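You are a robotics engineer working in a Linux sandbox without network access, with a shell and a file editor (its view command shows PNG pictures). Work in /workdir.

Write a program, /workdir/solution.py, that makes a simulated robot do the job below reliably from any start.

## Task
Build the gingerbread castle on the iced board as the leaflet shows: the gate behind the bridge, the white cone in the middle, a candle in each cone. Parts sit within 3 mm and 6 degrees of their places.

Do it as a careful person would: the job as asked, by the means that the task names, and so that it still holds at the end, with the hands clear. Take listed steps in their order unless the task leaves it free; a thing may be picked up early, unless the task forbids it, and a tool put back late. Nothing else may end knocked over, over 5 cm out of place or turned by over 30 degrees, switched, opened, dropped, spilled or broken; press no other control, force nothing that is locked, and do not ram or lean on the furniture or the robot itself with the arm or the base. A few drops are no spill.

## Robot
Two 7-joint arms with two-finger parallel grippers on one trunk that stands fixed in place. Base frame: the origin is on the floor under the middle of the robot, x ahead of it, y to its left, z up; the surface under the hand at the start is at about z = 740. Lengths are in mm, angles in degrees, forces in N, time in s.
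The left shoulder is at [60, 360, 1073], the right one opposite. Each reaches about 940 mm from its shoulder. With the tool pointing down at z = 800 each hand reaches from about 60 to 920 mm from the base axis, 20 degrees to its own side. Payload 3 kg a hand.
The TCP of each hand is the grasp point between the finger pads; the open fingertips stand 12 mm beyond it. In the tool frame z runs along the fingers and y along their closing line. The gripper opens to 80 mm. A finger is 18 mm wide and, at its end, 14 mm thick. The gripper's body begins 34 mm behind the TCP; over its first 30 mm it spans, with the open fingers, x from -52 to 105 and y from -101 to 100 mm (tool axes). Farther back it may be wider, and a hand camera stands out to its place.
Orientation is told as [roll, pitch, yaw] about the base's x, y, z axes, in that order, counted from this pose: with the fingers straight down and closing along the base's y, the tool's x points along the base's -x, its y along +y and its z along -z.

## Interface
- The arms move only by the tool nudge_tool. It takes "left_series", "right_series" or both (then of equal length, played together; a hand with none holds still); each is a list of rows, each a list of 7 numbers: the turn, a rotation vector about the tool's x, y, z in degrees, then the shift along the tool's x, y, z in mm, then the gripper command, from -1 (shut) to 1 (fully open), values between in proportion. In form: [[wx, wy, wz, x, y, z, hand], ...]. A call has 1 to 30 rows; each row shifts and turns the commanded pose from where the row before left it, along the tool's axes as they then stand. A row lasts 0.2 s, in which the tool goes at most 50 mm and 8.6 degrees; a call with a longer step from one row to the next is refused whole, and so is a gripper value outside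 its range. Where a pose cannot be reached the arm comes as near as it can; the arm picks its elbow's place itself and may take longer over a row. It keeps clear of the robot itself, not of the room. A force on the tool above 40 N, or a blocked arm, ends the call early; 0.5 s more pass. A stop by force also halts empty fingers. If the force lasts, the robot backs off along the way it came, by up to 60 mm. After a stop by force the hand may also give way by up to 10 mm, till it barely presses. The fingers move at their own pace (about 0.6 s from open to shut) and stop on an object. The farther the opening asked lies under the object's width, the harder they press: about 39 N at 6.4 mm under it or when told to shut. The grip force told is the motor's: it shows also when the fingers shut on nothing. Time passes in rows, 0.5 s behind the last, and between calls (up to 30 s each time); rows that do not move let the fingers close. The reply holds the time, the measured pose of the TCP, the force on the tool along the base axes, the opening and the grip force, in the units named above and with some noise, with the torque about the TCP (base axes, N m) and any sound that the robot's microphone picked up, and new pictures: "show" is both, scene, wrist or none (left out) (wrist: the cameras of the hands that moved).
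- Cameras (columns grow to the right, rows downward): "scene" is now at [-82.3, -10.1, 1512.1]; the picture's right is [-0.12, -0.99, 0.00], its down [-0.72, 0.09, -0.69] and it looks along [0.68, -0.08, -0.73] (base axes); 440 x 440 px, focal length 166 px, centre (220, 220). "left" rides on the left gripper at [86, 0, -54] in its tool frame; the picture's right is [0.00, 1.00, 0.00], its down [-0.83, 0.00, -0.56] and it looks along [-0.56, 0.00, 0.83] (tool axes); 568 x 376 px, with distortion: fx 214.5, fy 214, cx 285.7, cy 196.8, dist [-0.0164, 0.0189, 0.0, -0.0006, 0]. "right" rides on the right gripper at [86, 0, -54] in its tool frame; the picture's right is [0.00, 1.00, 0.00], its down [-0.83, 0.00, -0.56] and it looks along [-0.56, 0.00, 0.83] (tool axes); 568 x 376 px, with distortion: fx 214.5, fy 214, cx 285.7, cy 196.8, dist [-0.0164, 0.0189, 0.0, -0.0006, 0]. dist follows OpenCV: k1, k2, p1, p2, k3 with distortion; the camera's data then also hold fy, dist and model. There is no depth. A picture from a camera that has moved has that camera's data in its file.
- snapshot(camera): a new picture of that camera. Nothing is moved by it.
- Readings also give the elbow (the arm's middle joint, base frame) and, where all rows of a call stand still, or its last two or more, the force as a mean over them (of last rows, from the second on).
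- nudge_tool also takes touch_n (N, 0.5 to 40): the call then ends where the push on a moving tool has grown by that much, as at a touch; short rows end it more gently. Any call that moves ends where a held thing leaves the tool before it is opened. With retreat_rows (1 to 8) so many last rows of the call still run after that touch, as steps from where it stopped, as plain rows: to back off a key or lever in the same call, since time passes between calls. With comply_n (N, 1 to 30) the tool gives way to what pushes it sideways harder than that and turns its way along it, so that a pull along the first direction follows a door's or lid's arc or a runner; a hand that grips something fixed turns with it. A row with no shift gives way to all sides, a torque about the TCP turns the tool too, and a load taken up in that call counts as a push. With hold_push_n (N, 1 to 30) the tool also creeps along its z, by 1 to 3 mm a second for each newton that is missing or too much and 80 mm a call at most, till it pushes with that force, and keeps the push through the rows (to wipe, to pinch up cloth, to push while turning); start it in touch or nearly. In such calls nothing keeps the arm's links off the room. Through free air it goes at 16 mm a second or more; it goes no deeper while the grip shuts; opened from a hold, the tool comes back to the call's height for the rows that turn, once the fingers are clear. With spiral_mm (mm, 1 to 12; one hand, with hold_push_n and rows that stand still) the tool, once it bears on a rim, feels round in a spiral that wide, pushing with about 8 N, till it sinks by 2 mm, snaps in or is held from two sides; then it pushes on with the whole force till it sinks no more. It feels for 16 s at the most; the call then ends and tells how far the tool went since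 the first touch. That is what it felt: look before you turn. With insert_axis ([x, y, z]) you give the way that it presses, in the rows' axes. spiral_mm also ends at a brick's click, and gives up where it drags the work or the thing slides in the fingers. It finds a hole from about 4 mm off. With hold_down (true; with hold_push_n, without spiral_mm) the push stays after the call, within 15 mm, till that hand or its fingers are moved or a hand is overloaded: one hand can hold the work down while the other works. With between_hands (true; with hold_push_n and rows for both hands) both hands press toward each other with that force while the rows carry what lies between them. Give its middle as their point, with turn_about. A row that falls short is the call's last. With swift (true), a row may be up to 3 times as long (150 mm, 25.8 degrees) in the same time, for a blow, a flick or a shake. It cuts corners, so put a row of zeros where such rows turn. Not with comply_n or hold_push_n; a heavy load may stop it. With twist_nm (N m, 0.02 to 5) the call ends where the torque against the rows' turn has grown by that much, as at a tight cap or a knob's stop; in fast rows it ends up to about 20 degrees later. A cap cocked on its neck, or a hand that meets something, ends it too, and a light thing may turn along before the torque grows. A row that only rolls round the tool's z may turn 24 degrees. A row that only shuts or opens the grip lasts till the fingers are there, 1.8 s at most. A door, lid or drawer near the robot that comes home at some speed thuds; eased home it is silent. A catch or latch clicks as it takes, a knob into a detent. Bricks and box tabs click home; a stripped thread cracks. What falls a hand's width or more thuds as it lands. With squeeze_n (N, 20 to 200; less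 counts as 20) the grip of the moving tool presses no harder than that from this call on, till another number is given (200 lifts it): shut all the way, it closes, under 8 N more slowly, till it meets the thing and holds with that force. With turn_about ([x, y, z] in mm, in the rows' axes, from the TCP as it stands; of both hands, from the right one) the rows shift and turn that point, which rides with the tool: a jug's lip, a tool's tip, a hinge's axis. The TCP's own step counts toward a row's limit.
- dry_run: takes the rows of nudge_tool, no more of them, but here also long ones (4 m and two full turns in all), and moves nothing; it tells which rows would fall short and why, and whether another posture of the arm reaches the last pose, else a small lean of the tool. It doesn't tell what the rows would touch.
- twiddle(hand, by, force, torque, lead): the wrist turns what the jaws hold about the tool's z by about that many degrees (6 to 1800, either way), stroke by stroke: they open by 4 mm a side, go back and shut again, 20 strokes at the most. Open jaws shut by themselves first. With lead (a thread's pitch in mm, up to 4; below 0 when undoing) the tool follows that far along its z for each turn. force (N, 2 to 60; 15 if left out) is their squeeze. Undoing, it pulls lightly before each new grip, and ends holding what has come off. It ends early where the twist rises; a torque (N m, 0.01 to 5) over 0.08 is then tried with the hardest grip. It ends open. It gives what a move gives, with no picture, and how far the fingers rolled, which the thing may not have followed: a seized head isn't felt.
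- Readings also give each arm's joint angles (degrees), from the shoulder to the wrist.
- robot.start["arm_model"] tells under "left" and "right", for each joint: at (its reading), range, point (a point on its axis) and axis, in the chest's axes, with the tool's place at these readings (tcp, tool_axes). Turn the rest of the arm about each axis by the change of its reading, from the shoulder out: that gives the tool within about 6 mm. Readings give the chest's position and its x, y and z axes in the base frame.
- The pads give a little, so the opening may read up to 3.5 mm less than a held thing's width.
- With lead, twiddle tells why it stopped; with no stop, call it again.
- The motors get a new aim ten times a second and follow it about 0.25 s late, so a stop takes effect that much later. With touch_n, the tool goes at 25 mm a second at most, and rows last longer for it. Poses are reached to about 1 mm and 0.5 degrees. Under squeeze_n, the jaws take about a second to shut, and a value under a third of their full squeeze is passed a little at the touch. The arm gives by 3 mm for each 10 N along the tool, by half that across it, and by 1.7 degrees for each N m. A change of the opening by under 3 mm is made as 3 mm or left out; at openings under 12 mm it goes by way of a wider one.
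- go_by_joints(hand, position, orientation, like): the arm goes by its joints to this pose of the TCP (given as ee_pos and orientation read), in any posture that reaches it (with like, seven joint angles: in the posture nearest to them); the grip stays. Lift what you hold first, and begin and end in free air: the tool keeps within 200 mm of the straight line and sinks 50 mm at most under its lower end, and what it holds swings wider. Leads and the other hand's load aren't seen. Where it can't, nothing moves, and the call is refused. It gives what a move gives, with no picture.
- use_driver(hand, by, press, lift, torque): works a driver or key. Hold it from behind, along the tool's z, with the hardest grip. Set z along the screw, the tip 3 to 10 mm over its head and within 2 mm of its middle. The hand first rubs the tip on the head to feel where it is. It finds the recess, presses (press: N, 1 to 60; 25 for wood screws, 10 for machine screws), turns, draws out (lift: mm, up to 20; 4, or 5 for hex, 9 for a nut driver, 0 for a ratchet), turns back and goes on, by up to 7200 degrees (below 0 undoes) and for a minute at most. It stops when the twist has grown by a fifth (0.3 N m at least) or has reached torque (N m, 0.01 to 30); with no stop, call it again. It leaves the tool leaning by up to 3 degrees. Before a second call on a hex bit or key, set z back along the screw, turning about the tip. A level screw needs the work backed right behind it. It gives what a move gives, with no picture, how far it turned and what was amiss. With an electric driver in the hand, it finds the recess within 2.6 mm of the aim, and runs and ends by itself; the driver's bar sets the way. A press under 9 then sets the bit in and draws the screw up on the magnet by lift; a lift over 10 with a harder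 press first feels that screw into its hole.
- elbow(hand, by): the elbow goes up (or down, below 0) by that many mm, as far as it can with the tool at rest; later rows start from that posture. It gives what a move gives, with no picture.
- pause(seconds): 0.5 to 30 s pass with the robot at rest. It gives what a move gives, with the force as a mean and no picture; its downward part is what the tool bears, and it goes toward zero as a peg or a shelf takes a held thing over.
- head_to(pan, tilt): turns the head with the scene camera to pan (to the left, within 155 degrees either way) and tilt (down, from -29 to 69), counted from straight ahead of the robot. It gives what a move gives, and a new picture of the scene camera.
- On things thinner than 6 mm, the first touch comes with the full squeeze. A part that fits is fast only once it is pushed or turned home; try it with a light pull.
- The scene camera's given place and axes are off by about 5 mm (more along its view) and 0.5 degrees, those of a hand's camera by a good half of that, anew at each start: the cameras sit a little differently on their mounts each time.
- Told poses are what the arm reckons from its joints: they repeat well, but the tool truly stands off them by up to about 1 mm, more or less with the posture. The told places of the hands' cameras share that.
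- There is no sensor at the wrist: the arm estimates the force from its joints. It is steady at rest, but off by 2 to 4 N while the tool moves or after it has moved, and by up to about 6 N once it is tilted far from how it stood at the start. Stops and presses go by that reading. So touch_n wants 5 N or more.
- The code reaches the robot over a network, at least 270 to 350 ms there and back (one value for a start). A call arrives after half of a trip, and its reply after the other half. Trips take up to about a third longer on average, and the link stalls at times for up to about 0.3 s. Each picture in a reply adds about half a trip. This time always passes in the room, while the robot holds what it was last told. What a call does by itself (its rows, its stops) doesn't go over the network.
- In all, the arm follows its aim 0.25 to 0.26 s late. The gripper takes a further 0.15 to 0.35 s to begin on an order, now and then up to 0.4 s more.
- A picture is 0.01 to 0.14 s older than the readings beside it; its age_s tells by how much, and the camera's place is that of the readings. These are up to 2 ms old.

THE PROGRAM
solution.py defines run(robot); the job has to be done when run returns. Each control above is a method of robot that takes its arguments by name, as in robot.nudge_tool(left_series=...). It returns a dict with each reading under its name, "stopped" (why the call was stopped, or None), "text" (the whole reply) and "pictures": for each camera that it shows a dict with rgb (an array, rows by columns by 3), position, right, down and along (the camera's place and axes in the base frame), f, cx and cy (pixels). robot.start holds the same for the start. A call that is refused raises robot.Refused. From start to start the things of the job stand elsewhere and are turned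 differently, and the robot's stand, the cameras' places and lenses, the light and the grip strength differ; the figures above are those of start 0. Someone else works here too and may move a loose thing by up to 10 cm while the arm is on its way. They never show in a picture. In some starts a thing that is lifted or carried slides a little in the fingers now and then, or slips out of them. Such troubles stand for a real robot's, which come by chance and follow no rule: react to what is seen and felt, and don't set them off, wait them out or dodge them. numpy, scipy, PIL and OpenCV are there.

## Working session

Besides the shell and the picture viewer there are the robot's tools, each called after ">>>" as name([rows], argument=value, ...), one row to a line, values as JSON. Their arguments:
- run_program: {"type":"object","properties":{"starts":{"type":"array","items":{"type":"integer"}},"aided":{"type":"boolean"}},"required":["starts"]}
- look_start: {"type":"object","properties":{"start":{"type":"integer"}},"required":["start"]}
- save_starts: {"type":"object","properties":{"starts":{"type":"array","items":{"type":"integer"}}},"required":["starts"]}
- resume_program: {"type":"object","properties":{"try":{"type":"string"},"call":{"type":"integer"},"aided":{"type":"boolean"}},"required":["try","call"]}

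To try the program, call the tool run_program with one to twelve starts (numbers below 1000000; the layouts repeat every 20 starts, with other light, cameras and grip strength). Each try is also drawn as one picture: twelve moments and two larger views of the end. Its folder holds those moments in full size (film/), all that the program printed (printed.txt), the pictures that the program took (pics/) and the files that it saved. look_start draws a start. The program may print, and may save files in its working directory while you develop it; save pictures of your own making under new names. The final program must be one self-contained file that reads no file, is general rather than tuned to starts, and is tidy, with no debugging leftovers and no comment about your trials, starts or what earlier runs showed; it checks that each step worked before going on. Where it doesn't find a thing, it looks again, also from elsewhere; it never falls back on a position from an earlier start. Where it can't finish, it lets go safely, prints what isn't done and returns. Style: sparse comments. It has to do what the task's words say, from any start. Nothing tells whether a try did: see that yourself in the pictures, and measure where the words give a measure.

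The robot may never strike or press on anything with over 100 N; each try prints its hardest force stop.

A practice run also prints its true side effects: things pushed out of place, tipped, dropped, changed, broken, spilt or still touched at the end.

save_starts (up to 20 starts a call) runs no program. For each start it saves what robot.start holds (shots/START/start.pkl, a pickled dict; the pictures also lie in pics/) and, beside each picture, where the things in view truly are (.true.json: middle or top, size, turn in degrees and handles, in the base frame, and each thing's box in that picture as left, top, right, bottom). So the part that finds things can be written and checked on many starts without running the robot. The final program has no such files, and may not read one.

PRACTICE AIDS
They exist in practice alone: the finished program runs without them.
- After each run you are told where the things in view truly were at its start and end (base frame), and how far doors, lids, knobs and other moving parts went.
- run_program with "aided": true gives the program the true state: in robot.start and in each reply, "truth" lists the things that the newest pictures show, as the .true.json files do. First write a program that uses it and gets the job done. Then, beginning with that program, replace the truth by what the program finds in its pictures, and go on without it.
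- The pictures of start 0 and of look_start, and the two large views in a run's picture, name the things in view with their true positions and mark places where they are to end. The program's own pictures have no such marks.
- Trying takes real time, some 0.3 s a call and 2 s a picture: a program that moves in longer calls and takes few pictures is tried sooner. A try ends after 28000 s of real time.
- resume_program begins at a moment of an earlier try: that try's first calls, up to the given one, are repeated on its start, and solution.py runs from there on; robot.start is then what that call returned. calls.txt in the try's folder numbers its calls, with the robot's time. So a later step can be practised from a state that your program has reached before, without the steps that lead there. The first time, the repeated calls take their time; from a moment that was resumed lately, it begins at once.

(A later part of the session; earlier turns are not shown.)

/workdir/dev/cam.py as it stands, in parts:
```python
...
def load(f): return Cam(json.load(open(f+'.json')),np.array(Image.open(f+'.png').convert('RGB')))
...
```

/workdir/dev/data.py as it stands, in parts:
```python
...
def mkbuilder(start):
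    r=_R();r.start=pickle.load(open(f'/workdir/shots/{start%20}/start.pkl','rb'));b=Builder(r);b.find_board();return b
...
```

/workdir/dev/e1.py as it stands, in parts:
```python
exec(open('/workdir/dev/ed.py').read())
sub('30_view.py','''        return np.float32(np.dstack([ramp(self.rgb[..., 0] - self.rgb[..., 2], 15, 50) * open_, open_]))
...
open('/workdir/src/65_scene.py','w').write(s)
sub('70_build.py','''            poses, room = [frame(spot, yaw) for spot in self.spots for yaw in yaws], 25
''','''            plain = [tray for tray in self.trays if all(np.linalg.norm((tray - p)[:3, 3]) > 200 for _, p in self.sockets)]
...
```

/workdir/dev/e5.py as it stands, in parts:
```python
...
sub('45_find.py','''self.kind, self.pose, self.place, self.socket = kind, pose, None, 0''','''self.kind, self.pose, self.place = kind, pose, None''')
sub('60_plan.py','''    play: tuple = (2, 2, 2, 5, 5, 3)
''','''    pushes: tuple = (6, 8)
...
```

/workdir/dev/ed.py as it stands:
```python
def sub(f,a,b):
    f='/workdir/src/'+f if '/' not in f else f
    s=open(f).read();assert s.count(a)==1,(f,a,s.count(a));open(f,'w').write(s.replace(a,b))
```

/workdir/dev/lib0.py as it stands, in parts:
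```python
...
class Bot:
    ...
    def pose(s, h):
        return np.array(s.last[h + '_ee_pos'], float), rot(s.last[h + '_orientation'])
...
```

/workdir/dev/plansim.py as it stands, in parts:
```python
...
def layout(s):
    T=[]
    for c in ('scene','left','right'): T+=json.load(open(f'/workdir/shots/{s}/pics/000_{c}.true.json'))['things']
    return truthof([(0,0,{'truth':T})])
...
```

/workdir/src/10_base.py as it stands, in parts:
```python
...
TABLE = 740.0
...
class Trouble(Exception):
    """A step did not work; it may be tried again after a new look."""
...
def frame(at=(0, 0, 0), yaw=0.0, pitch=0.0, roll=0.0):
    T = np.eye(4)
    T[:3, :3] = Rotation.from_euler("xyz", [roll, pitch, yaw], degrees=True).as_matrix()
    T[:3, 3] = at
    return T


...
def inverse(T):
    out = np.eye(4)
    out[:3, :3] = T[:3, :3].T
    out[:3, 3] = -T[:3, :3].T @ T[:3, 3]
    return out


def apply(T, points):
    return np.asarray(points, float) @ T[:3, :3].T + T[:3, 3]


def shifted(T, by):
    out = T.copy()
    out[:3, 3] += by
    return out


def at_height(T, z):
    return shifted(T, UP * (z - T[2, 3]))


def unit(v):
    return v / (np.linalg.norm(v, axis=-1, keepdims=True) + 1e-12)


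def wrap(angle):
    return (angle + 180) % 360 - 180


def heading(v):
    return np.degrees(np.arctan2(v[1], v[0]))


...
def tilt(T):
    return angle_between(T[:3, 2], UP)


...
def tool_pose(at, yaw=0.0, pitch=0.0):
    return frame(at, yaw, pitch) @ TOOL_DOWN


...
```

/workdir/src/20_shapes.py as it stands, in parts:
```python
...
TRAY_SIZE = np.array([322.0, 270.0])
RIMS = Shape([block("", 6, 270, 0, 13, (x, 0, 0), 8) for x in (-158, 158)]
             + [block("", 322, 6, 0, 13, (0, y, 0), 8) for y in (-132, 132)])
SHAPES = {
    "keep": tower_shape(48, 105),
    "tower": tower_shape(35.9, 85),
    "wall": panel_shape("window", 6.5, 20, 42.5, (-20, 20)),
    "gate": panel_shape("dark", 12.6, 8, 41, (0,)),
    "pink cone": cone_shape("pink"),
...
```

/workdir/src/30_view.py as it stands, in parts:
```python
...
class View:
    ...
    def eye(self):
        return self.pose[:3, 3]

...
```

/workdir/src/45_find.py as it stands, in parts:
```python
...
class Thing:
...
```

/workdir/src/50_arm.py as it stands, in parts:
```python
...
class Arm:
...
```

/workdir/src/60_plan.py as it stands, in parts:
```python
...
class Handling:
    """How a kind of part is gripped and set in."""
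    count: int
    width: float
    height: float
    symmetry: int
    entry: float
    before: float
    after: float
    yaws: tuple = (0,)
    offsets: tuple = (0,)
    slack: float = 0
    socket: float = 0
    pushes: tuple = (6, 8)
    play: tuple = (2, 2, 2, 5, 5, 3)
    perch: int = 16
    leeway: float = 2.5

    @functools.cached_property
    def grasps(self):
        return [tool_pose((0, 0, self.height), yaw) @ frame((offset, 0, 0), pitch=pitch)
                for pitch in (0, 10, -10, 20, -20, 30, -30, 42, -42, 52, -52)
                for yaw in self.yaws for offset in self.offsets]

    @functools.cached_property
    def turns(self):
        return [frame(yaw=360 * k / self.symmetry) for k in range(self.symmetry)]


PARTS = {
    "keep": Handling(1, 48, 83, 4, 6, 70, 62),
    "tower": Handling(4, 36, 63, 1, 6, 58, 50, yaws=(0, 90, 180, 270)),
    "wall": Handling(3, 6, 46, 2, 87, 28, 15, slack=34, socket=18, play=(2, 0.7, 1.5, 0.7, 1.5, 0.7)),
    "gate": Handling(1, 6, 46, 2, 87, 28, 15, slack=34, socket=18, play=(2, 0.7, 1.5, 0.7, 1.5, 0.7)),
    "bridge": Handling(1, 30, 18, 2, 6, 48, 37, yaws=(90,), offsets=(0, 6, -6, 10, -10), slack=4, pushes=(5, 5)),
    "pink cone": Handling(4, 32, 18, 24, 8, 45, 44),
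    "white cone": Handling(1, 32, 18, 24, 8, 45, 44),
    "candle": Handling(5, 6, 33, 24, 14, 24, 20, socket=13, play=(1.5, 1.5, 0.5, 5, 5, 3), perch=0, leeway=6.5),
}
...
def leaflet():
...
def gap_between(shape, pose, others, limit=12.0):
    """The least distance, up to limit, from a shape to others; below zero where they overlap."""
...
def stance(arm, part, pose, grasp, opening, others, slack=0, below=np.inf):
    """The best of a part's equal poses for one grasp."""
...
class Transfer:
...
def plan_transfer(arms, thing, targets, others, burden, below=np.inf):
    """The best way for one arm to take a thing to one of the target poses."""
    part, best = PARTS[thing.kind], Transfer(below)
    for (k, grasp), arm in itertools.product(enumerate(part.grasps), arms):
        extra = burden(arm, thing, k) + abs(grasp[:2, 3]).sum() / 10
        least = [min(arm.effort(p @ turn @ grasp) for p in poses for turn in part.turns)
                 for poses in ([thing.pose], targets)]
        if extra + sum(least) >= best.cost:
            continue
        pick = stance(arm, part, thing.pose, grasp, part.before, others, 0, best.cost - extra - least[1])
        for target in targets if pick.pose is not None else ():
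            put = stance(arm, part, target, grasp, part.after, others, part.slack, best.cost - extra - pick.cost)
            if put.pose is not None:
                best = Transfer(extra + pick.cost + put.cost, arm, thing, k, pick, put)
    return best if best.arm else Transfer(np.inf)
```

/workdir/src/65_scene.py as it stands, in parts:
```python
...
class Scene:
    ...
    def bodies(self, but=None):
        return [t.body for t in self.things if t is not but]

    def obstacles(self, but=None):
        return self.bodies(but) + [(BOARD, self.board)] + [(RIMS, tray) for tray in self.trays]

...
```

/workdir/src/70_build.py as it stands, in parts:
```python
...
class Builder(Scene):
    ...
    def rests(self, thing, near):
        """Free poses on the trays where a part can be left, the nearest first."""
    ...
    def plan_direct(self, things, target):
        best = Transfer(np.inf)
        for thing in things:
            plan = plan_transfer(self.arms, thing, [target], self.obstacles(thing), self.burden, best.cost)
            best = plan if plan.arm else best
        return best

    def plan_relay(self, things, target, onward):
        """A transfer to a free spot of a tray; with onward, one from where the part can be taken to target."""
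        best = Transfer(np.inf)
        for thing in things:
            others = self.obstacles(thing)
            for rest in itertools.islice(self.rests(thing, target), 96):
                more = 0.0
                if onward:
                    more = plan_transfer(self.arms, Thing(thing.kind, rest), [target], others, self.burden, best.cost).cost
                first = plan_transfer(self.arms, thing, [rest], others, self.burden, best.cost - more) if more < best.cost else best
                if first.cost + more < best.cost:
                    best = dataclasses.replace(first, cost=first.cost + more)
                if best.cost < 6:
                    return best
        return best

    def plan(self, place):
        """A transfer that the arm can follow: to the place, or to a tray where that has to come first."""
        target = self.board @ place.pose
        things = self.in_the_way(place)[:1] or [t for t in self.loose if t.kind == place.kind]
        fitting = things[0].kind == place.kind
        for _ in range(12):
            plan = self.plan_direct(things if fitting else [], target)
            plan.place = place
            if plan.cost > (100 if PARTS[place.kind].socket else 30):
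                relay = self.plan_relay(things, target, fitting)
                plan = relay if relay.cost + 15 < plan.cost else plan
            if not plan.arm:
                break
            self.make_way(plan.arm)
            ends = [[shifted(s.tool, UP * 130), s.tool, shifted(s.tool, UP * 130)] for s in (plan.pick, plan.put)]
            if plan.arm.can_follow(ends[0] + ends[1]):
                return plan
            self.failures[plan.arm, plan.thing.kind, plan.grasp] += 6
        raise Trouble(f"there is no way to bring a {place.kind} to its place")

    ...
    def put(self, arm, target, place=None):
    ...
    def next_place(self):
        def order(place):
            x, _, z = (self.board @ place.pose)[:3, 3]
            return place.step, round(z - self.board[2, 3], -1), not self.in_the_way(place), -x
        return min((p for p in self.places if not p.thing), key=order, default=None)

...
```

View /workdir/dev/a.png

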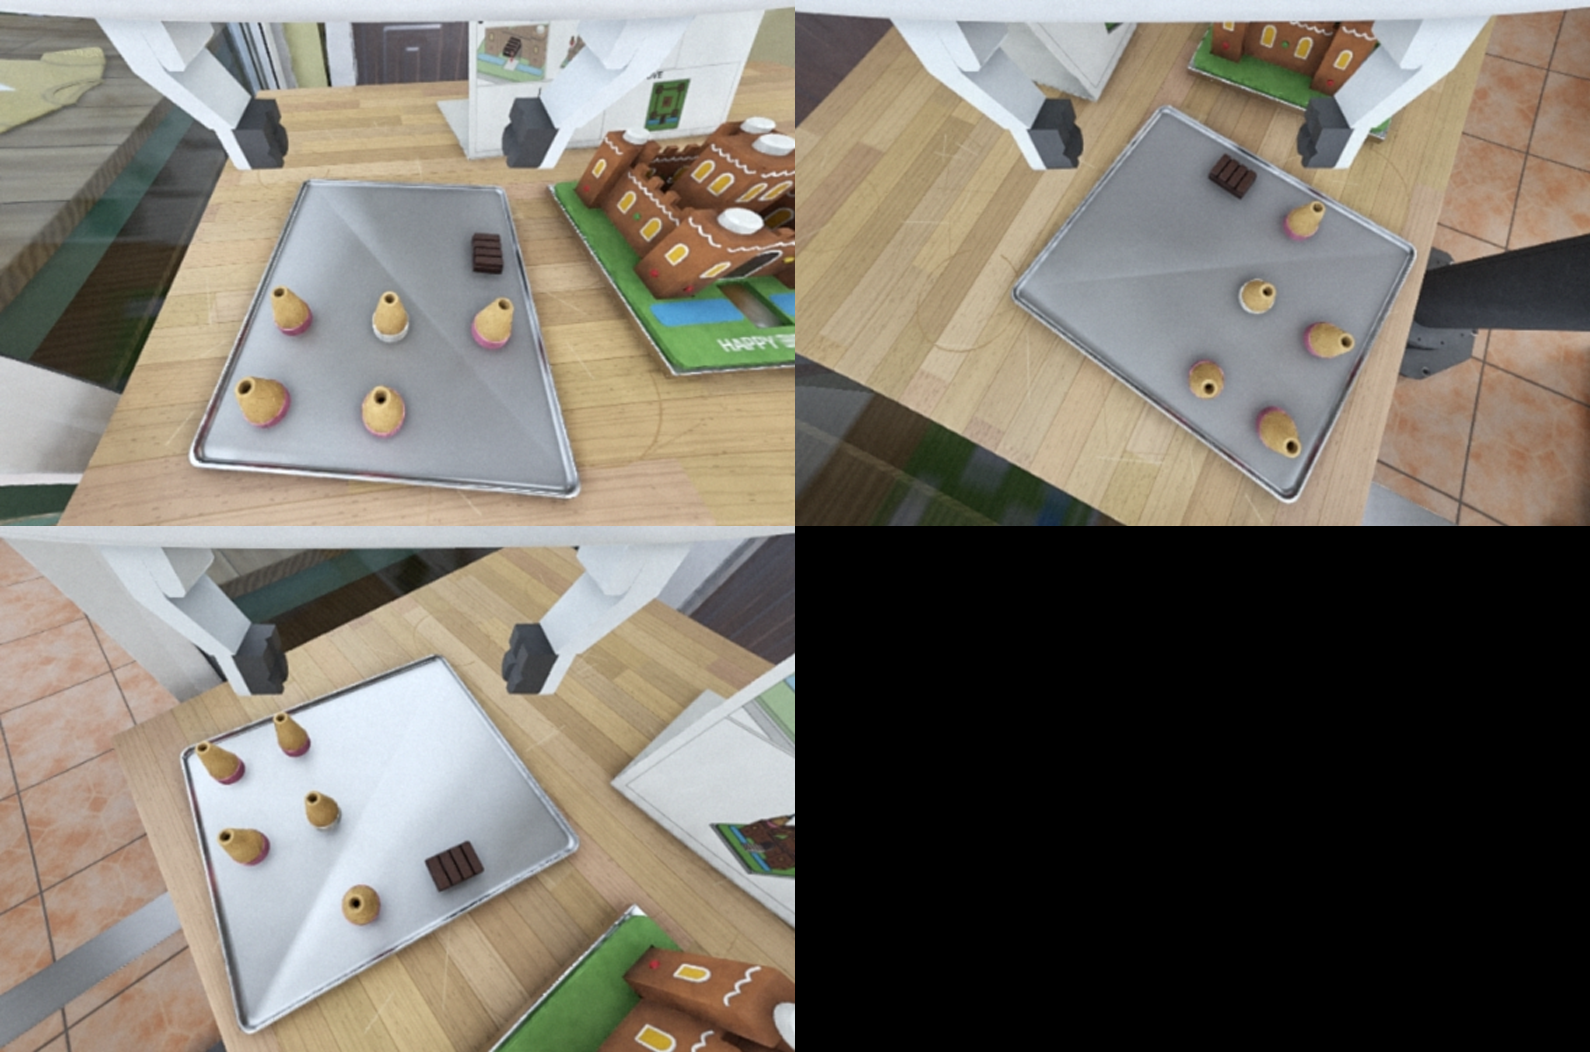

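```bash
cd /workdir && cat > dev/t.py <<'EOF'
exec(open('/workdir/dev/data.py').read())
for r in sorted(glob.glob('/workdir/runs/01[03567]*')):
    run=r.split('/')[-1]
    try: L=open(r+'/log.txt').read().split('\n')
    except: continue
    n=0
    for i,l in enumerate(L):
        if l.startswith('  look'): n=int(l.split()[1])
        if l.startswith('TROUBLE') and 'not where' in l and 'board' not in l:
            try:
                a=pickle.load(open(f'{r}/v/{n:03d}.pkl','rb'));b=pickle.load(open(f'{r}/v/{n+4:03d}.pkl','rb'))
            except Exception as e: print(run,l,'nodata');continue
            A=[(k,P) for k,P,pl,_ in a['things'] if pl is None];B=[(k,P) for k,P,pl,_ in b['things'] if pl is None]
            old=[(k,P) for k,P in A if not any(np.linalg.norm((P-Q)[:3,3])<4 for _,Q in B)]
            new=[(k,P) for k,P in B if not any(np.linalg.norm((P-Q)[:3,3])<4 for _,Q in A)]
            for (k,P),(_,Q) in zip(old,new):
                tr=min(a.get('trays') or [np.eye(4)],key=lambda t:np.linalg.norm((t-P)[:3,3]))
                print(run,k,'d',(Q-P)[:3,3].round(),'%.0f'%np.linalg.norm((Q-P)[:3,3]),'dyaw %.0f'%wrap(heading(Q[:,0])-heading(P[:,0])),'tray',apply(inverse(tr),P[:3,3]).round(),apply(inverse(tr),Q[:3,3]).round(),'gap %.0f'%gap_between(SHAPES[k],Q,[(SHAPES[kk],PP) for kk,PP in B if PP is not Q],60))
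EOF
python3 dev/t.py
```

```text
010_start20 pink cone d [57. 30.  0.] 65 dyaw -90 tray [575. 136. 744.] [632. 166. 744.] gap 60
013_start43 white cone d [ -2. -83.   0.] 83 dyaw -15 tray [521. 219. 744.] [519. 137. 744.] gap 60
013_start49 pink cone d [77.  5.  0.] 77 dyaw -90 tray [521. 193. 744.] [597. 198. 744.] gap 60
013_start51 pink cone d [ 67. -34.   0.] 75 dyaw 45 tray [512. 296. 744.] [579. 261. 744.] gap 60
015_start80 pink cone d [10.  4. -0.] 10 dyaw 0 tray [510. 320. 744.] [520. 324. 744.] gap 60
015_start84 pink cone d [ 8.  4. -0.] 9 dyaw 0 tray [507. 347. 744.] [515. 351. 744.] gap 30
015_start85 wall d [-116.   -3.   -0.] 116 dyaw -0 tray [ 749. -429.  744.] [ 633. -432.  744.] gap 52
015_start87 pink cone d [ 9.  5. -0.] 10 dyaw -0 tray [433. 327. 744.] [442. 332. 744.] gap 60
015_start97 pink cone d [ 30. -89.  -0.] 94 dyaw 30 tray [590. 202. 744.] [620. 113. 744.] gap 60
016_start100 wall d [-115.   11.   -0.] 116 dyaw -0 tray [117.   1.   4.] [ 1. -0.  4.] gap 52
016_start102 bridge d [-53. -43.  -0.] 68 dyaw -1 tray [32.  2.  4.] [-19. -44.   4.] gap 12
016_start119 bridge d [-26. -50.   0.] 56 dyaw -1 tray [32. -0.  4.] [  4. -49.   4.] gap 16
017_start129 pink cone d [ 24. -63.  -0.] 68 dyaw -30 tray [-117.    2.    4.] [-96. -63.   4.] gap 60
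017_start130 TROUBLE the bridge is not where it was call 251 nodata
017_start131 white cone d [-87.  37.  -0.] 95 dyaw 60 tray [-44.  -2.   4.] [-131.   37.    4.] gap 60
017_start132 bridge d [ 28. -83.  -0.] 87 dyaw -3 tray [33.  1.  4.] [ 56. -83.   4.] gap 60
017_start133 pink cone d [ 19. -56.  -0.] 59 dyaw 75 tray [-117.   91.    4.] [-97.  36.   4.] gap 28
017_start138 pink cone d [-62. -57.   0.] 84 dyaw 15 tray [-46.  92.   4.] [-113.   42.    4.] gap 16
017_start139 white cone d [-82. -10.  -0.] 83 dyaw 45 tray [-44.  -0.   4.] [-127.   -8.    4.] gap 60
```

```bash
cd /workdir && cat > dev/mc.py <<'EOF'
# planner feasibility when the part that is next has been moved
exec(open('/workdir/dev/plansim.py').read().split("def sim")[0])
Arm.move=lambda *a,**k:None;Arm.can_follow=lambda *a:True;Builder.make_way=lambda *a:None
def fresh(s):
    L=layout(s);b=mkbuilder(s);b.board=[P for k,P in L if k=='board'][0];K=[P for k,P in L if k=='keep'][0]
    pan=[(k,P) for k,P in L if k in('wall','gate')];pan0=[t.pose for t in ref if t.kind in('wall','gate')]
    R0=frame(np.mean([p[:3,3] for p in pan0],0),-95);R=frame(np.mean([p[:3,3] for k,p in pan],0),heading(pan[0][1][:,0]))
    b.things=[Thing(k,P) for k,P in pan]+[Thing(t.kind,(R@inverse(R0) if t.kind=='candle' else K@inverse(K0))@t.pose) for t in ref if t.kind not in('wall','gate')]
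    b.trays=[at_height(K@frame(yaw=90)@frame((-112,0,0)),TABLE),at_height(R@frame(yaw=90)@frame((-32,0,0)),TABLE)]
    b.sockets=[(t.kind,t.pose) for t in b.things if PARTS[t.kind].socket]
    return b
def trial(s,kind,seed,mingap=6):
    rng=np.random.default_rng(seed);b=fresh(s);skip=rng.integers(PARTS[kind].count)
    while (p:=b.next_place()).kind!=kind or skip:
        if p.kind==kind: skip-=1
        ts=[t for t in b.loose if t.kind==p.kind];t=ts[rng.integers(len(ts))];t.pose=b.board@p.pose;t.place=p;p.thing=t
    ts=[t for t in b.loose if t.kind==kind];t=ts[rng.integers(len(ts))]
    for _ in range(200):
        a=rng.uniform(0,7);P=shifted(t.pose,rng.uniform(50,100)*np.array([np.cos(a),np.sin(a),0]))
        if gap_between(t.shape,P,b.bodies(t)+[(RIMS,b.trays[0])])>mingap and (abs(apply(inverse(b.trays[0]),P[:3,3])[:2])<TRAY_SIZE/2).all(): break
    else: return 'nospot'
    t.pose=P;out=[];at=apply(inverse(b.trays[0]),P[:3,3])[:2].round();g=gap_between(t.shape,P,b.bodies(t),60);t0=time.time()
    try:
        for _ in range(9):
            if t.place: break
            place=b.next_place();p=b.plan(place);p.thing.pose=p.put.pose
            if p.place: p.thing.place=place;place.thing=p.thing
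            out.append(('' if p.place else '*')+p.thing.kind[0]+p.arm.name[0].upper()+'%.0f'%p.cost+('h' if PARTS[p.thing.kind].grasps[p.grasp][2,3]>20 and PARTS[p.thing.kind].grasps[0][2,3]<20 else ''))
        else: out.append('FAIL loop')
    except Trouble as e: out.append('FAIL')
    return '%s gap%.0f %s %.0fs'%(at,g,' '.join(out),time.time()-t0)
if __name__=='__main__':
    kind=sys.argv[1]
    for seed in range(int(sys.argv[2]),int(sys.argv[3])): print(kind,seed,trial(seed%20,kind,seed),flush=True)
EOF
cat > dev/e.py <<'EOF'
exec(open('/workdir/dev/ed.py').read())
sub('60_plan.py','''    height: float
    symmetry''','''    heights: tuple
    symmetry''')
sub('60_plan.py','''        return [tool_pose((0, 0, self.height), yaw) @ frame((offset, 0, 0), pitch=pitch)
                for pitch in''','''        return [tool_pose((0, 0, height), yaw) @ frame((offset, 0, 0), pitch=pitch)
                for height in self.heights for pitch in''')
sub('60_plan.py','1, 48, 83,','1, 48, (83,),');sub('60_plan.py','4, 36, 63,','4, 36, (63,),')
sub('60_plan.py','3, 6, 46,','3, 6, (46,),');sub('60_plan.py','1, 6, 46,','1, 6, (46,),')
sub('60_plan.py','1, 30, 18,','1, 30, (18, 21.2),');sub('60_plan.py','4, 32, 18,','4, 32, (18, 21.2),');sub('60_plan.py','1, 32, 18,','1, 32, (18, 21.2),')
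sub('60_plan.py','5, 6, 33,','5, 6, (33,),')
sub('60_plan.py','abs(grasp[:2, 3]).sum() / 10','abs(grasp[:2, 3]).sum() / 10 + 4 * (grasp[2, 3] - part.heights[0])')
EOF
python3 dev/e.py; (timeout 500 python3 dev/mc.py bridge 0 60 > dev/o1.txt &) ; timeout 500 python3 dev/mc.py "white cone" 0 60 > dev/o2.txt; sleep 5; cat dev/o1.txt dev/o2.txt
```

```text
bridge 0 [122.  15.] gap60 bL17 1s
bridge 1 [91. 30.] gap60 bL17 1s
bridge 2 [94. 51.] gap60 bL17 1s
bridge 3 [ -2. -43.] gap13 bL18 2s
bridge 4 [98. 46.] gap60 bL17 1s
bridge 5 [16. 50.] gap24 bL18 1s
bridge 6 [  5. -80.] gap10 bL17 2s
bridge 7 [32. 64.] gap60 bL17 1s
bridge 8 [100. -65.] gap60 bL17 1s
bridge 9 [ 86. -67.] gap60 bL19 1s
bridge 10 [60. 70.] gap60 bL18 1s
bridge 11 [89.  9.] gap60 bL19 1s
bridge 12 [57. 62.] gap60 bL18 1s
bridge 13 [17. 51.] gap24 bL17 1s
bridge 14 [112. -19.] gap60 bL19 0s
bridge 15 [108.  20.] gap60 bL17 1s
white cone 0 [ 38. -50.] gap60 wL0 0s
white cone 1 [-92.  52.] gap60 wR0 0s
white cone 2 [-83. -79.] gap60 wL0 0s
white cone 3 [14. 40.] gap60 wL0 0s
white cone 4 [-72. -64.] gap60 wR0 0s
white cone 5 [22. 16.] gap60 wL0 0s
white cone 6 [24. 43.] gap60 wL0 0s
white cone 7 [-92.  80.] gap60 wL0 0s
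white cone 8 [ 24. -14.] gap60 wL0 0s
white cone 9 [-21. -94.] gap60 wL0 0s
white cone 10 [-91. -33.] gap60 wL0 0s
white cone 11 [ 7. 80.] gap60 wL0 0s
white cone 12 [-90.  41.] gap60 wL0 0s
white cone 13 [37. 52.] gap60 wL0 0s
white cone 14 [-59. -77.] gap60 wR0 0s
white cone 15 [-84. -42.] gap60 wL0 0s
white cone 16 [-63. -49.] gap60 wL0 0s
white cone 17 [-38.  68.] gap60 wL7 0s
white cone 18 [27. 29.] gap60 wL0 0s
white cone 19 [-91.  71.] gap60 wL0 0s
white cone 20 [-97.  11.] gap60 wL0 0s
white cone 21 [-62. -99.] gap60 wL0 0s
white cone 22 [ 44. -26.] gap60 wL0 0s
white cone 23 [-62. -92.] gap60 wR0 0s
white cone 24 [-96. -61.] gap60 wL0 0s
white cone 25 [15. -7.] gap60 wL0 0s
white cone 26 [ 17. -48.] gap60 wL0 0s
white cone 27 [42. 20.] gap60 wL0 0s
white cone 28 [18. 22.] gap60 wL0 0s
white cone 29 [-11.  37.] gap60 wL0 0s
white cone 30 [ 30. -57.] gap60 wL0 0s
white cone 31 [-45. -53.] gap60 wL0 0s
white cone 32 [ -40. -100.] gap60 wR0 0s
white cone 33 [-80. -59.] gap60 wL0 0s
white cone 34 [-130.  -26.] gap60 wR0 0s
white cone 35 [-4. 28.] gap60 wL0 0s
white cone 36 [-39. -76.] gap60 wL0 0s
white cone 37 [-87.  58.] gap60 wL7 0s
white cone 38 [7. 6.] gap60 wL0 0s
white cone 39 [-102.  -70.] gap60 wL0 0s
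white cone 40 [-28. -96.] gap60 wR0 0s
white cone 41 [ 21. -16.] gap60 wL0 0s
white cone 42 [30. 63.] gap60 wL0 0s
white cone 43 [-82. -50.] gap60 wR0 0s
white cone 44 [-10.  85.] gap60 wL0 0s
white cone 45 [-129.  -28.] gap60 wL0 0s
white cone 46 [ 9. 10.] gap60 wL0 0s
white cone 47 [14. 30.] gap60 wL0 0s
white cone 48 [-58. -93.] gap60 wL0 0s
white cone 49 [-53. -51.] gap60 wR0 0s
white cone 50 [-64.  79.] gap60 wL0 0s
white cone 51 [ -3. -45.] gap60 wL0 0s
white cone 52 [-122.  -61.] gap60 wL0 0s
white cone 53 [15. 57.] gap60 wL0 0s
white cone 54 [14. 42.] gap60 wR7 1s
white cone 55 [-129.  -23.] gap60 wL0 0s
white cone 56 [-93. -39.] gap60 wL0 0s
white cone 57 [-97.  23.] gap60 wR7 1s
white cone 58 [  6. -27.] gap60 wL0 0s
white cone 59 [-27.  54.] gap60 wL0 0s
```

```bash
cd /workdir && cat > dev/e.py <<'EOF'
exec(open('/workdir/dev/ed.py').read())
sub('70_build.py','''            others = self.obstacles(thing)
            for rest in itertools''','''            others = self.obstacles(thing)
            if not self.plan_direct([thing], thing.pose).arm:
                continue
            for rest in itertools''')
EOF
python3 dev/e.py; (timeout 280 python3 dev/mc.py bridge 16 17 > dev/o1.txt &) ; timeout 280 python3 dev/mc.py "bridge" 17 80 > dev/o2.txt; sleep 2; cat dev/o1.txt; grep -vE "b[LR][12][0-9] " dev/o2.txt; tail -1 dev/o2.txt
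```

```text
bridge 16 [-29.  52.] gap6 FAIL 5s
bridge 16 [-29.  52.] gap6 FAIL 215s
bridge 17 [95.  4.] gap60 bL20 1s
bridge 18 [120.  44.] gap60 bL18 1s
bridge 19 [93. 24.] gap60 bL19 1s
bridge 24 [101.  53.] gap60 bL17 1s
```

```bash
cd /workdir && pkill -f mc.py; cat dev/o2.txt; cat > dev/t.py <<'EOF'
exec(open('/workdir/dev/mc.py').read().split("if __name__")[0])
def pl(self,place):
    t=[t for t in self.loose if t.kind==place.kind][0];part=PARTS[t.kind];T=self.board@place.pose;o=self.obstacles(t)
    print(apply(inverse(self.trays[0]),t.pose[:3,3]),t.pose[:3,3],self.room.edge)
    for arm in self.arms:
      for k,g in enumerate(part.grasps):
        a=stance(arm,part,t.pose,g,part.before,o).cost;b=stance(arm,part,T,g,part.after,o,part.slack).cost
        if min(a,b)<np.inf: print(arm.name,k,g[:3,3],'%.0f'%(180-tilt(g)),'%.1f %.1f'%(a,b))
    raise Trouble()
Builder.plan=pl
print(trial(5,'bridge',25))
EOF
timeout 200 python3 dev/t.py
```

```text
bridge 17 [95.  4.] gap60 bL20 1s
bridge 18 [120.  44.] gap60 bL18 2s
bridge 19 [93. 24.] gap60 bL19 1s
bridge 20 [-27. -39.] gap6 *bL37h bL17 154s
bridge 21 [92. 55.] gap60 bL17 1s
bridge 22 [ 26. -73.] gap30 bL17 1s
bridge 23 [93. 55.] gap60 bL17 1s
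bridge 24 [101.  53.] gap60 bL17 1s
[65.72 93.25  4.  ] [667.7  274.91 744.  ] 392.0
right 19 [ 0. 10. 18.] 20 inf 12.0
right 20 [ 0.  0. 18.] 20 inf 10.3
right 21 [-0. -6. 18.] 20 inf 10.2
right 23 [ -0. -10.  18.] 20 inf 10.2
right 25 [ 0.  0. 18.] 30 inf 19.4
right 26 [-0. -6. 18.] 30 inf 19.4
right 27 [ 0.  6. 18.] 30 inf 19.4
right 29 [ 0. 10. 18.] 30 inf 19.3
right 30 [ 0.  0. 18.] 30 inf 17.8
right 31 [-0. -6. 18.] 30 inf 17.8
right 32 [ 0.  6. 18.] 30 inf 17.8
right 33 [ -0. -10.  18.] 30 inf 17.7
right 35 [ 0.  0. 18.] 42 inf 32.5
right 38 [ -0. -10.  18.] 42 inf 32.5
right 66 [-0.  -6.  21.2] 10 inf 5.9
right 68 [ -0.  -10.   21.2] 10 inf 5.8
right 74 [ 0.  10.  21.2] 20 inf 11.5
right 75 [ 0.   0.  21.2] 20 inf 9.8
right 76 [-0.  -6.  21.2] 20 inf 9.9
right 78 [ -0.  -10.   21.2] 20 inf 9.6
right 80 [ 0.   0.  21.2] 30 inf 19.1
right 81 [-0.  -6.  21.2] 30 inf 19.1
right 82 [ 0.   6.  21.2] 30 inf 19.0
right 83 [ -0.  -10.   21.2] 30 inf 19.4
right 84 [ 0.  10.  21.2] 30 inf 19.0
right 85 [ 0.   0.  21.2] 30 inf 17.4
right 86 [-0.  -6.  21.2] 30 inf 17.4
right 87 [ 0.   6.  21.2] 30 inf 17.4
right 88 [ -0.  -10.   21.2] 30 inf 17.3
right 89 [ 0.  10.  21.2] 30 inf 17.7
right 90 [ 0.   0.  21.2] 42 inf 32.2
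right 91 [-0.  -6.  21.2] 42 inf 31.9
right 92 [ 0.   6.  21.2] 42 inf 32.1
right 93 [ -0.  -10.   21.2] 42 inf 32.1
right 94 [ 0.  10.  21.2] 42 inf 31.9
right 100 [ 0.   0.  21.2] 52 inf 46.3
right 101 [-0.  -6.  21.2] 52 inf 46.3
right 102 [ 0.   6.  21.2] 52 inf 46.3
right 103 [ -0.  -10.   21.2] 52 inf 46.3
right 104 [ 0.  10.  21.2] 52 inf 46.3
left 19 [ 0. 10. 18.] 20 inf 10.6
left 20 [ 0.  0. 18.] 20 inf 11.0
left 21 [-0. -6. 18.] 20 inf 10.9
left 23 [ -0. -10.  18.] 20 inf 10.9
left 25 [ 0.  0. 18.] 30 inf 18.1
left 26 [-0. -6. 18.] 30 inf 18.1
left 27 [ 0.  6. 18.] 30 inf 18.1
left 29 [ 0. 10. 18.] 30 inf 18.0
left 30 [ 0.  0. 18.] 30 inf 18.5
left 31 [-0. -6. 18.] 30 inf 18.5
left 32 [ 0.  6. 18.] 30 inf 18.4
left 33 [ -0. -10.  18.] 30 inf 18.4
left 35 [ 0.  0. 18.] 42 inf 31.2
left 38 [ -0. -10.  18.] 42 inf 31.2
left 55 [ 0.   0.  21.2] 0 3.8 inf
left 56 [-0.  -6.  21.2] 0 3.8 inf
left 57 [ 0.   6.  21.2] 0 3.8 inf
left 58 [ -0.  -10.   21.2] 0 3.8 inf
left 59 [ 0.  10.  21.2] 0 3.8 inf
left 66 [-0.  -6.  21.2] 10 inf 6.6
left 68 [ -0.  -10.   21.2] 10 inf 6.5
left 74 [ 0.  10.  21.2] 20 inf 10.2
left 75 [ 0.   0.  21.2] 20 inf 10.5
left 76 [-0.  -6.  21.2] 20 inf 10.6
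left 78 [ -0.  -10.   21.2] 20 inf 10.3
left 80 [ 0.   0.  21.2] 30 inf 17.7
left 81 [-0.  -6.  21.2] 30 inf 17.7
left 82 [ 0.   6.  21.2] 30 inf 17.7
left 83 [ -0.  -10.   21.2] 30 inf 18.0
left 84 [ 0.  10.  21.2] 30 inf 17.6
left 85 [ 0.   0.  21.2] 30 inf 18.1
left 86 [-0.  -6.  21.2] 30 inf 18.1
left 87 [ 0.   6.  21.2] 30 inf 18.1
left 88 [ -0.  -10.   21.2] 30 inf 18.1
left 89 [ 0.  10.  21.2] 30 inf 18.4
left 90 [ 0.   0.  21.2] 42 inf 30.9
left 91 [-0.  -6.  21.2] 42 inf 30.6
left 92 [ 0.   6.  21.2] 42 inf 30.8
left 93 [ -0.  -10.   21.2] 42 inf 30.7
left 94 [ 0.  10.  21.2] 42 inf 30.6
left 100 [ 0.   0.  21.2] 52 inf 44.9
left 101 [-0.  -6.  21.2] 52 inf 45.0
left 102 [ 0.   6.  21.2] 52 inf 44.9
left 103 [ -0.  -10.   21.2] 52 inf 45.0
left 104 [ 0.  10.  21.2] 52 inf 44.9
[66. 93.] gap60 FAIL 5s
```

```bash
cd /workdir && cat > dev/e.py <<'EOF'
exec(open('/workdir/dev/ed.py').read())
sub('70_build.py','''            others = self.obstacles(thing)
            if not self.plan_direct([thing], thing.pose).arm:
                continue
            for rest in itertools.islice(self.rests(thing, target), 96):
                more = 0.0
''','''            others, patience = self.obstacles(thing), 24 if PARTS[thing.kind].symmetry > 2 else 8
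            if not self.plan_direct([thing], thing.pose).arm:
                continue
            for rest in itertools.islice(self.rests(thing, target), 96):
                more, patience = 0.0, patience - (best.arm is not None)
''')
sub('70_build.py','''                if best.cost < 6:
                    return best
        return best
''','''                if best.cost < 6 or not patience:
                    break
        return best

    def plan_clearing(self, things):
        """A transfer that takes a close neighbour away from one of the things."""
        pairs = [(other.middle - thing.middle, other) for thing in things for other in self.loose if other not in things]
        for offset, other in sorted(pairs, key=lambda pair: np.linalg.norm(pair[0])):
            if np.linalg.norm(offset) < 100 and self.failures[other] < 2:
                plan = self.plan_relay([other], shifted(other.pose, 100 * unit(offset)), False)
                if plan.arm:
                    return plan
        return Transfer(np.inf)
''')
sub('70_build.py','''            if not plan.arm:
                break
''','''            plan = plan if plan.arm else self.plan_clearing(things)
            if not plan.arm:
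                break
''')
sub('70_build.py','''        for thing in things:
            others, patience = self.obstacles(thing), 24 if PARTS[thing.kind].symmetry > 2 else 8
            if not self.plan_direct([thing], thing.pose).arm:
                continue
''','''        for thing in things:
            others, patience = self.obstacles(thing), 16
            if best.cost < 6 or not self.plan_direct([thing], thing.pose).arm:
                continue
''')
EOF
python3 dev/e.py; (timeout 560 python3 dev/mc.py bridge 16 60 > dev/o1.txt &) ; timeout 560 python3 dev/mc.py "bridge" 60 120 > dev/o2.txt; sleep 2; cat dev/o1.txt dev/o2.txt | grep -vE "gap[0-9]+ b[LR][12][0-9] " ; tail -qn1 dev/o1.txt dev/o2.txt
```

```text
bridge 16 [-29.  52.] gap6 *pL1 bL20 5s
bridge 20 [-27. -39.] gap6 *bL37h bL17 41s
bridge 25 [66. 93.] gap60 *bL34h bR17 39s
bridge 65 [41. 96.] gap60 *bL34h bR17 35s
bridge 68 [  0. -94.] gap7 *bL33h bL16 44s
bridge 75 [ 35. -97.] gap60 *bL33h bL16 34s
bridge 86 [-25.  37.] gap6 bL27h 2s
bridge 105 [56. 91.] gap60 *bL34h bR17 34s
bridge 117 [-28.  45.] gap12 *bL22 bL17 21s
bridge 59 [56. 44.] gap60 bL17 1s
bridge 119 [82. 72.] gap60 bL20 1s
```

```bash
cd /workdir; (timeout 560 sh -c 'python3 dev/mc.py "pink cone" 0 80; python3 dev/mc.py keep 0 40' > dev/o1.txt &) ; timeout 560 sh -c 'python3 dev/mc.py tower 0 80; python3 dev/plansim.py' > dev/o2.txt; sleep 2; cat dev/o1.txt dev/o2.txt | grep -E "FAIL|\*|h |nospot|^[0-9]|tight" ; wc -l dev/o?.txt
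```

```text
pink cone 39 [-121. -107.] gap60 pL17h 2s
keep 0 nospot
keep 1 nospot
keep 2 nospot
keep 3 nospot
keep 4 nospot
keep 5 nospot
keep 6 nospot
keep 7 nospot
keep 8 nospot
keep 9 nospot
keep 10 nospot
keep 11 nospot
keep 12 nospot
keep 13 nospot
keep 14 nospot
keep 15 nospot
keep 16 nospot
keep 17 nospot
keep 18 nospot
keep 19 nospot
keep 20 nospot
keep 21 nospot
keep 22 nospot
keep 23 nospot
keep 24 nospot
keep 25 nospot
keep 26 nospot
keep 27 nospot
keep 28 nospot
keep 29 nospot
keep 30 nospot
keep 31 nospot
keep 32 nospot
keep 33 nospot
keep 34 nospot
keep 35 nospot
keep 36 nospot
keep 37 nospot
keep 38 nospot
keep 39 nospot
tower 54 [118.  44.] gap10 tR11 *tL0 tR0 0s
tower 57 [ 64. -40.] gap7 *tL5 tR3 tL16 1s
tower 74 [39. 47.] gap7 tR0 tR11 *tL0 tR0 tL3 1s
0 kL tR4 tL tL tL wR7 wR7 wR7 gR7 bL18/20 pR^10 pR^10 pL^10 pL^6 wL^10 cR cR cR cR cR {'gap': 31, 'stretch': 689, 'rows': 1133, 'turn': 150} 10s
1 kL tR tR tL tL wR7 wR7 wR7 gR7 bL17/20 pR^10 pR^10 pL^10 pR3^6 wR^10 cR cR cR cR cR {'gap': 21, 'stretch': 668, 'rows': 1183, 'turn': 150} 10s
2 kL tL tR7/10 tL tL wR7 wR7 wR7 gR7 bL17/20 pL^9 pR4^10 pL^10 pL^6 wL^10 cL cR cR cR cR {'gap': 34, 'stretch': 689, 'rows': 1150, 'turn': 150} 10s
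3 kL tR tL tL tL wR7 wR7 gR7 wR7 bL17/20 pR^10 pR^10 pL^9 pL^6 wL^10 cR cR cR cR cR {'gap': 23, 'stretch': 662, 'rows': 1151, 'turn': 150} 10s
4 kL tR4/10 tL tL tL wR7 wR7 wR7 gR7 bL18/20 pR^10 pR^10 pL^10 pL^6 wL^10 cR cR cR cR cR {'gap': 25, 'stretch': 675, 'rows': 1141, 'turn': 150} 10s
5 kL tR tL tL tL wR7 wR7 wR7 gR7 bR17/20 pR^10 pR^10 pR^6 pL^10 wL^10 cR cR cR cR cR {'gap': 25, 'stretch': 682, 'rows': 1119, 'turn': 150} 9s
6 kL tL tL tL tL wR7 wR7 wR7 gR7 bL17/20 pL^10 pL^10 pL^10 pL5^4 wL^10 cR cR cR cR cR {'gap': 19, 'stretch': 645, 'rows': 1121, 'turn': 151} 10s
7 kL tL tR tL tL wR7 wR7 wR7 gR7 bR18/20 pR^10 pR^10 pL^10 pL^6 wL^10 cR cR cR cR cR {'gap': 30, 'stretch': 672, 'rows': 1133, 'turn': 151} 11s
tight left [ 510.41  424.74 1019.56] [ 0.19  0.   -0.09 36.73] -2.6580382368240407 0
tight left [ 477.92  414.61 1025.19] [ 0.15  0.   -0.08 37.48] 7.463720187913282 1
8 kL tL tL tL tL wR7 wR7 wR7 gR7 bL17/20 pL^10 pL^10 pL^10 pL^6 wL^10 cL cL cL cR cR {'gap': -2, 'stretch': 682, 'rows': 1078, 'turn': 151} 10s
9 kL tL tL tL tL wR7 wR7 wR7 gR7 bL17/20 pL^10 pL^10 pL^10 pL^6 wL^10 cR cR cR cR cR {'gap': 51, 'stretch': 679, 'rows': 1091, 'turn': 151} 10s
10 kL tL3/10 tL tL tL wR7 wR7 wR7 gR7 bL17/20 pR^10 pL^10 pL^9 pL^6 wL^10 cR cR cR cR cR {'gap': 19, 'stretch': 693, 'rows': 1145, 'turn': 150} 10s
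11 kL tL tR tL tL wR7 wR7 wR7 gR7 bL17/20 pL^10 pR^10 pR^10 pR^6 wR^10 cR cR cR cR cR {'gap': 31, 'stretch': 671, 'rows': 1132, 'turn': 151} 11s
12 kL tL tL tL tL wR7 wR7 wR7 gR7 bL18/20 pL^9 pL^10 pL^10 pL^6 wL^10 cL cL cL cR cR {'gap': 49, 'stretch': 658, 'rows': 1074, 'turn': 151} 9s
13 kL tL tL4/10 tL tL wR7 wR7 wR7 gR7 bL17/20 pL^9 pR^10 pL^10 pL^6 wL^10 cR cR cR cR cR {'gap': 36, 'stretch': 678, 'rows': 1108, 'turn': 150} 10s
14 *kL kR tR tR11/10 *tL tR tL4/10 wR7 wR7 wR7 gR7 bR17/20 pR^10 pR^10 pR^6 pL4^9/10 wR^10 cR cR cR cR cR {'gap': 31, 'stretch': 695, 'rows': 1246, 'turn': 149} 9s
15 kL tR5/10 tL20/20 tL tL wR7 wR7 wR7 gR7 bL17/20 pR^10 pR^10 pL^10 pL^6 wL^10 cR cR cR cR cR {'gap': 31, 'stretch': 688, 'rows': 1178, 'turn': 150} 9s
16 kL tL tL tL tL wL7 wR7 wR7 gR7 bL18/20 pL^9 pL^10 pL^10 pL^6 wL^10 cL cL cL cR cR {'gap': 32, 'stretch': 673, 'rows': 1084, 'turn': 145} 10s
17 kL8/10 tR20/20 tL17/20 tL9/10 tL wR13/10 wR7 wR10 gR7 bL18/20 pR4^9/10 pR5^9/10 pL7^9/10 pL^6 wL7^9/10 cR3 cR4/10 cR cR cR {'gap': 21, 'stretch': 698, 'rows': 1196, 'turn': 150} 9s
18 kL tR3 tL tL tL wR7 wR7 wR7 gR7 bL18/20 pR^10 pR^10 pL^10 pL^6 wL^10 cR cR cR cR cR {'gap': 31, 'stretch': 688, 'rows': 1127, 'turn': 150} 11s
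19 kL tL tL tL tL wR8 wR9 wR7 gR7 bL17/20 pL^9 pL^10 pL^10 pL5^4 wL^10 cL cL cL cR cR {'gap': 14, 'stretch': 683, 'rows': 1097, 'turn': 150} 10s
 120 dev/o1.txt
 102 dev/o2.txt
 222 total
```

```bash
cd /workdir && cat > dev/cand.py <<'EOF'
exec(open('/workdir/dev/data.py').read())
rows=[]
for r in sorted(sum([glob.glob(f'/workdir/runs/{a}*') for a in sys.argv[1:]],[])):
    run=r.split('/')[-1];L=open(r+'/log.txt').read().split('\n')
    idx=[i for i,l in enumerate(L) if l.startswith('PLAN')]+[len(L)]
    for a,b in zip(idx,idx[1:]):
        if 'candle' not in L[a]: continue
        pl=int(L[a].split()[1]);seq=L[a:b]
        fe=[i for i,l in enumerate(seq) if l.startswith('    near err')]
        if not fe: continue
        i=fe[-1];pre=[int(l.split()[1]) for l in seq[:i] if l.startswith('  look')][-1];post=[int(l.split()[1]) for l in seq[i:] if l.startswith('  look')]
        if not post: continue
        feel=[l for l in seq[i:] if l.startswith('    feel')][0]
        d0,d1=(pickle.load(open(f'{r}/v/{n:03d}.pkl','rb')) for n in (pre,post[0]));S=(d1['board']@leaflet()[pl].pose)[:3,3]
        def near(d,name,at):
            ts=[t for t in d['truth'] if name in t['name'] and np.linalg.norm((t['centre']-at)[:2])<15]
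            return ts[0] if ts else None
        c0,c1,k0,k1=near(d0,'candle',S),near(d1,'candle',S),near(d0,'cone',S),near(d1,'cone',S)
        f=lambda t:'?' if t is None else '%s/%g'%((t['centre']-S).round(1),t['tilt'])
        rows.append((c1['tilt'] if c1 else -1,f"{run[-3:]} {pl} pre {f(c0)} cone {f(k0)} post {f(c1)} cone {f(k1)} {feel[9:].split('] [')[0]}] {feel.split('F ')[-1]}"))
print(collections.Counter(t for t,_ in rows))
for t,s in rows:
    if t>=2: print(s)
print()
for t,s in [r for r in rows if r[0]==0][:14]: print(s)
EOF
python3 dev/cand.py 016 017
```

```text
Counter({0: 60, -1: 39, 5: 3, 4: 1})
134 18 pre [ 0.5  0.5 54.2]/1 cone ? post [ 0.5 -2.5 28.2]/5 cone ? False err [ 0.4 -0.4  1.8] [3.5, -1.0, 5.0]
135 18 pre [ 0.5  0.6 54.5]/0 cone [  0.5  -0.4 -11.5]/0 post [ 1.5 -0.4 27.5]/4 cone [ -0.5   0.6 -11.5]/0 False err [-0.4  0.7  1.1] [-1.5, -0.5, 3.3]
138 17 pre [-0.1  0.5 54.9]/0 cone [ -0.1  -1.5 -11.1]/0 post [ 0.9 -3.5 27.9]/5 cone [ -0.1  -1.5 -11.1]/0 False err [-0.2 -0.6  0.9] [-1.3, 0.2, 0.2]
138 17 pre [ 0.   0.6 54.9]/0 cone [  0.   -1.4 -11.1]/0 post [ 0.  -2.4 27.9]/5 cone [  0.   -0.4 -11.1]/0 False err [0.3 0.3 1.4] [-0.6, 0.7, 2.7]

100 16 pre [ 1.1  1.3 54.1]/0 cone [  0.1   1.3 -10.9]/0 post [ 1.1  1.3 28.1]/0 cone [  0.1   1.3 -10.9]/0 False err [0.8 0.4 1.6] [-0.4, 0.8, 0.5]
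100 17 pre [ 0.9  0.2 54.4]/0 cone [  0.9  -0.8 -10.6]/0 post [ 0.9  0.2 28.4]/0 cone [  0.9   0.2 -10.6]/0 False err [0.1 0.4 1.4] [1.6, -0.6, 1.2]
100 18 pre [ 0.4  2.3 51.4]/2 cone [  0.4   1.3 -10.6]/0 post [ 0.4  1.3 28.4]/0 cone [  0.4   1.3 -10.6]/0 True err [ 0.4 -0.   4.6] [1.5, 0.1, -2.2]
100 15 pre [ 0.8 -0.3 54.7]/0 cone [  0.8  -0.3 -10.3]/0 post [ 0.8 -0.3 28.7]/0 cone [  0.8  -0.3 -10.3]/0 True err [ 0.3 -0.4  1.7] [0.2, -0.3, -0.8]
100 19 pre [ 0.8  0.3 54.5]/0 cone ? post [ 0.8  0.3 28.5]/0 cone ? False err [0.7 0.5 1.6] [1.0, 1.8, 2.2]
101 18 pre [ 0.3  0.1 53.9]/0 cone [  0.3   0.1 -11.1]/0 post [ 0.3 -0.9 27.9]/0 cone [  0.3   0.1 -11.1]/0 False err [-0.1 -0.6  1.4] [0.5, 0.0, 3.9]
101 15 pre [ 0.  -0.5 53.8]/0 cone [  0.   -0.5 -11.2]/0 post [ 0.   0.5 27.8]/0 cone [  0.   -0.5 -11.2]/0 False err [-0.2  0.5  1.1] [-0.6, -0.2, 3.1]
101 16 pre [ 0.2 -0.2 54.9]/0 cone [  0.2  -0.2 -11.1]/0 post [-0.8 -0.2 27.9]/0 cone [  0.2  -0.2 -11.1]/0 False err [-0.4 -0.   1.1] [0.5, 1.6, 1.6]
102 18 pre [ 0.1 -0.8 54.1]/0 cone [  0.1   0.2 -11.9]/0 post [ 0.1  0.2 27.1]/0 cone [  0.1   0.2 -11.9]/0 False err [ 0.8 -0.2  0.2] [-1.5, 0.0, 0.1]
102 16 pre [-0.6  0.1 54.4]/0 cone [  0.4   0.1 -11.6]/0 post [ 0.4  0.1 27.4]/0 cone [  0.4   0.1 -11.6]/0 False err [0.6 0.4 1.1] [-0.3, 0.2, 5.4]
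102 19 pre [-0.7  1.4 54.5]/0 cone ? post [-0.7  0.4 27.5]/0 cone ? False err [-0.7  0.1  1. ] [1.6, -1.7, 3.9]
104 17 pre [ 0.8  0.4 53.9]/0 cone [ -0.2  -0.6 -11.1]/0 post [-0.2 -0.6 27.9]/0 cone [ -0.2  -0.6 -11.1]/0 False err [-0.3  0.6  1.6] [-0.8, 0.4, 4.8]
104 18 pre [ 0.2  0.  53.6]/0 cone ? post [-0.8  1.  27.6]/0 cone ? False err [-0.5  0.3  1.2] [1.0, 0.6, 4.3]
104 16 pre [ 0.6  0.1 54.6]/0 cone [  0.6   0.1 -11.4]/0 post [ 0.6  0.1 27.6]/0 cone [  0.6   0.1 -11.4]/0 False err [0.7 0.4 0.7] [-0.9, 0.3, 2.9]
```

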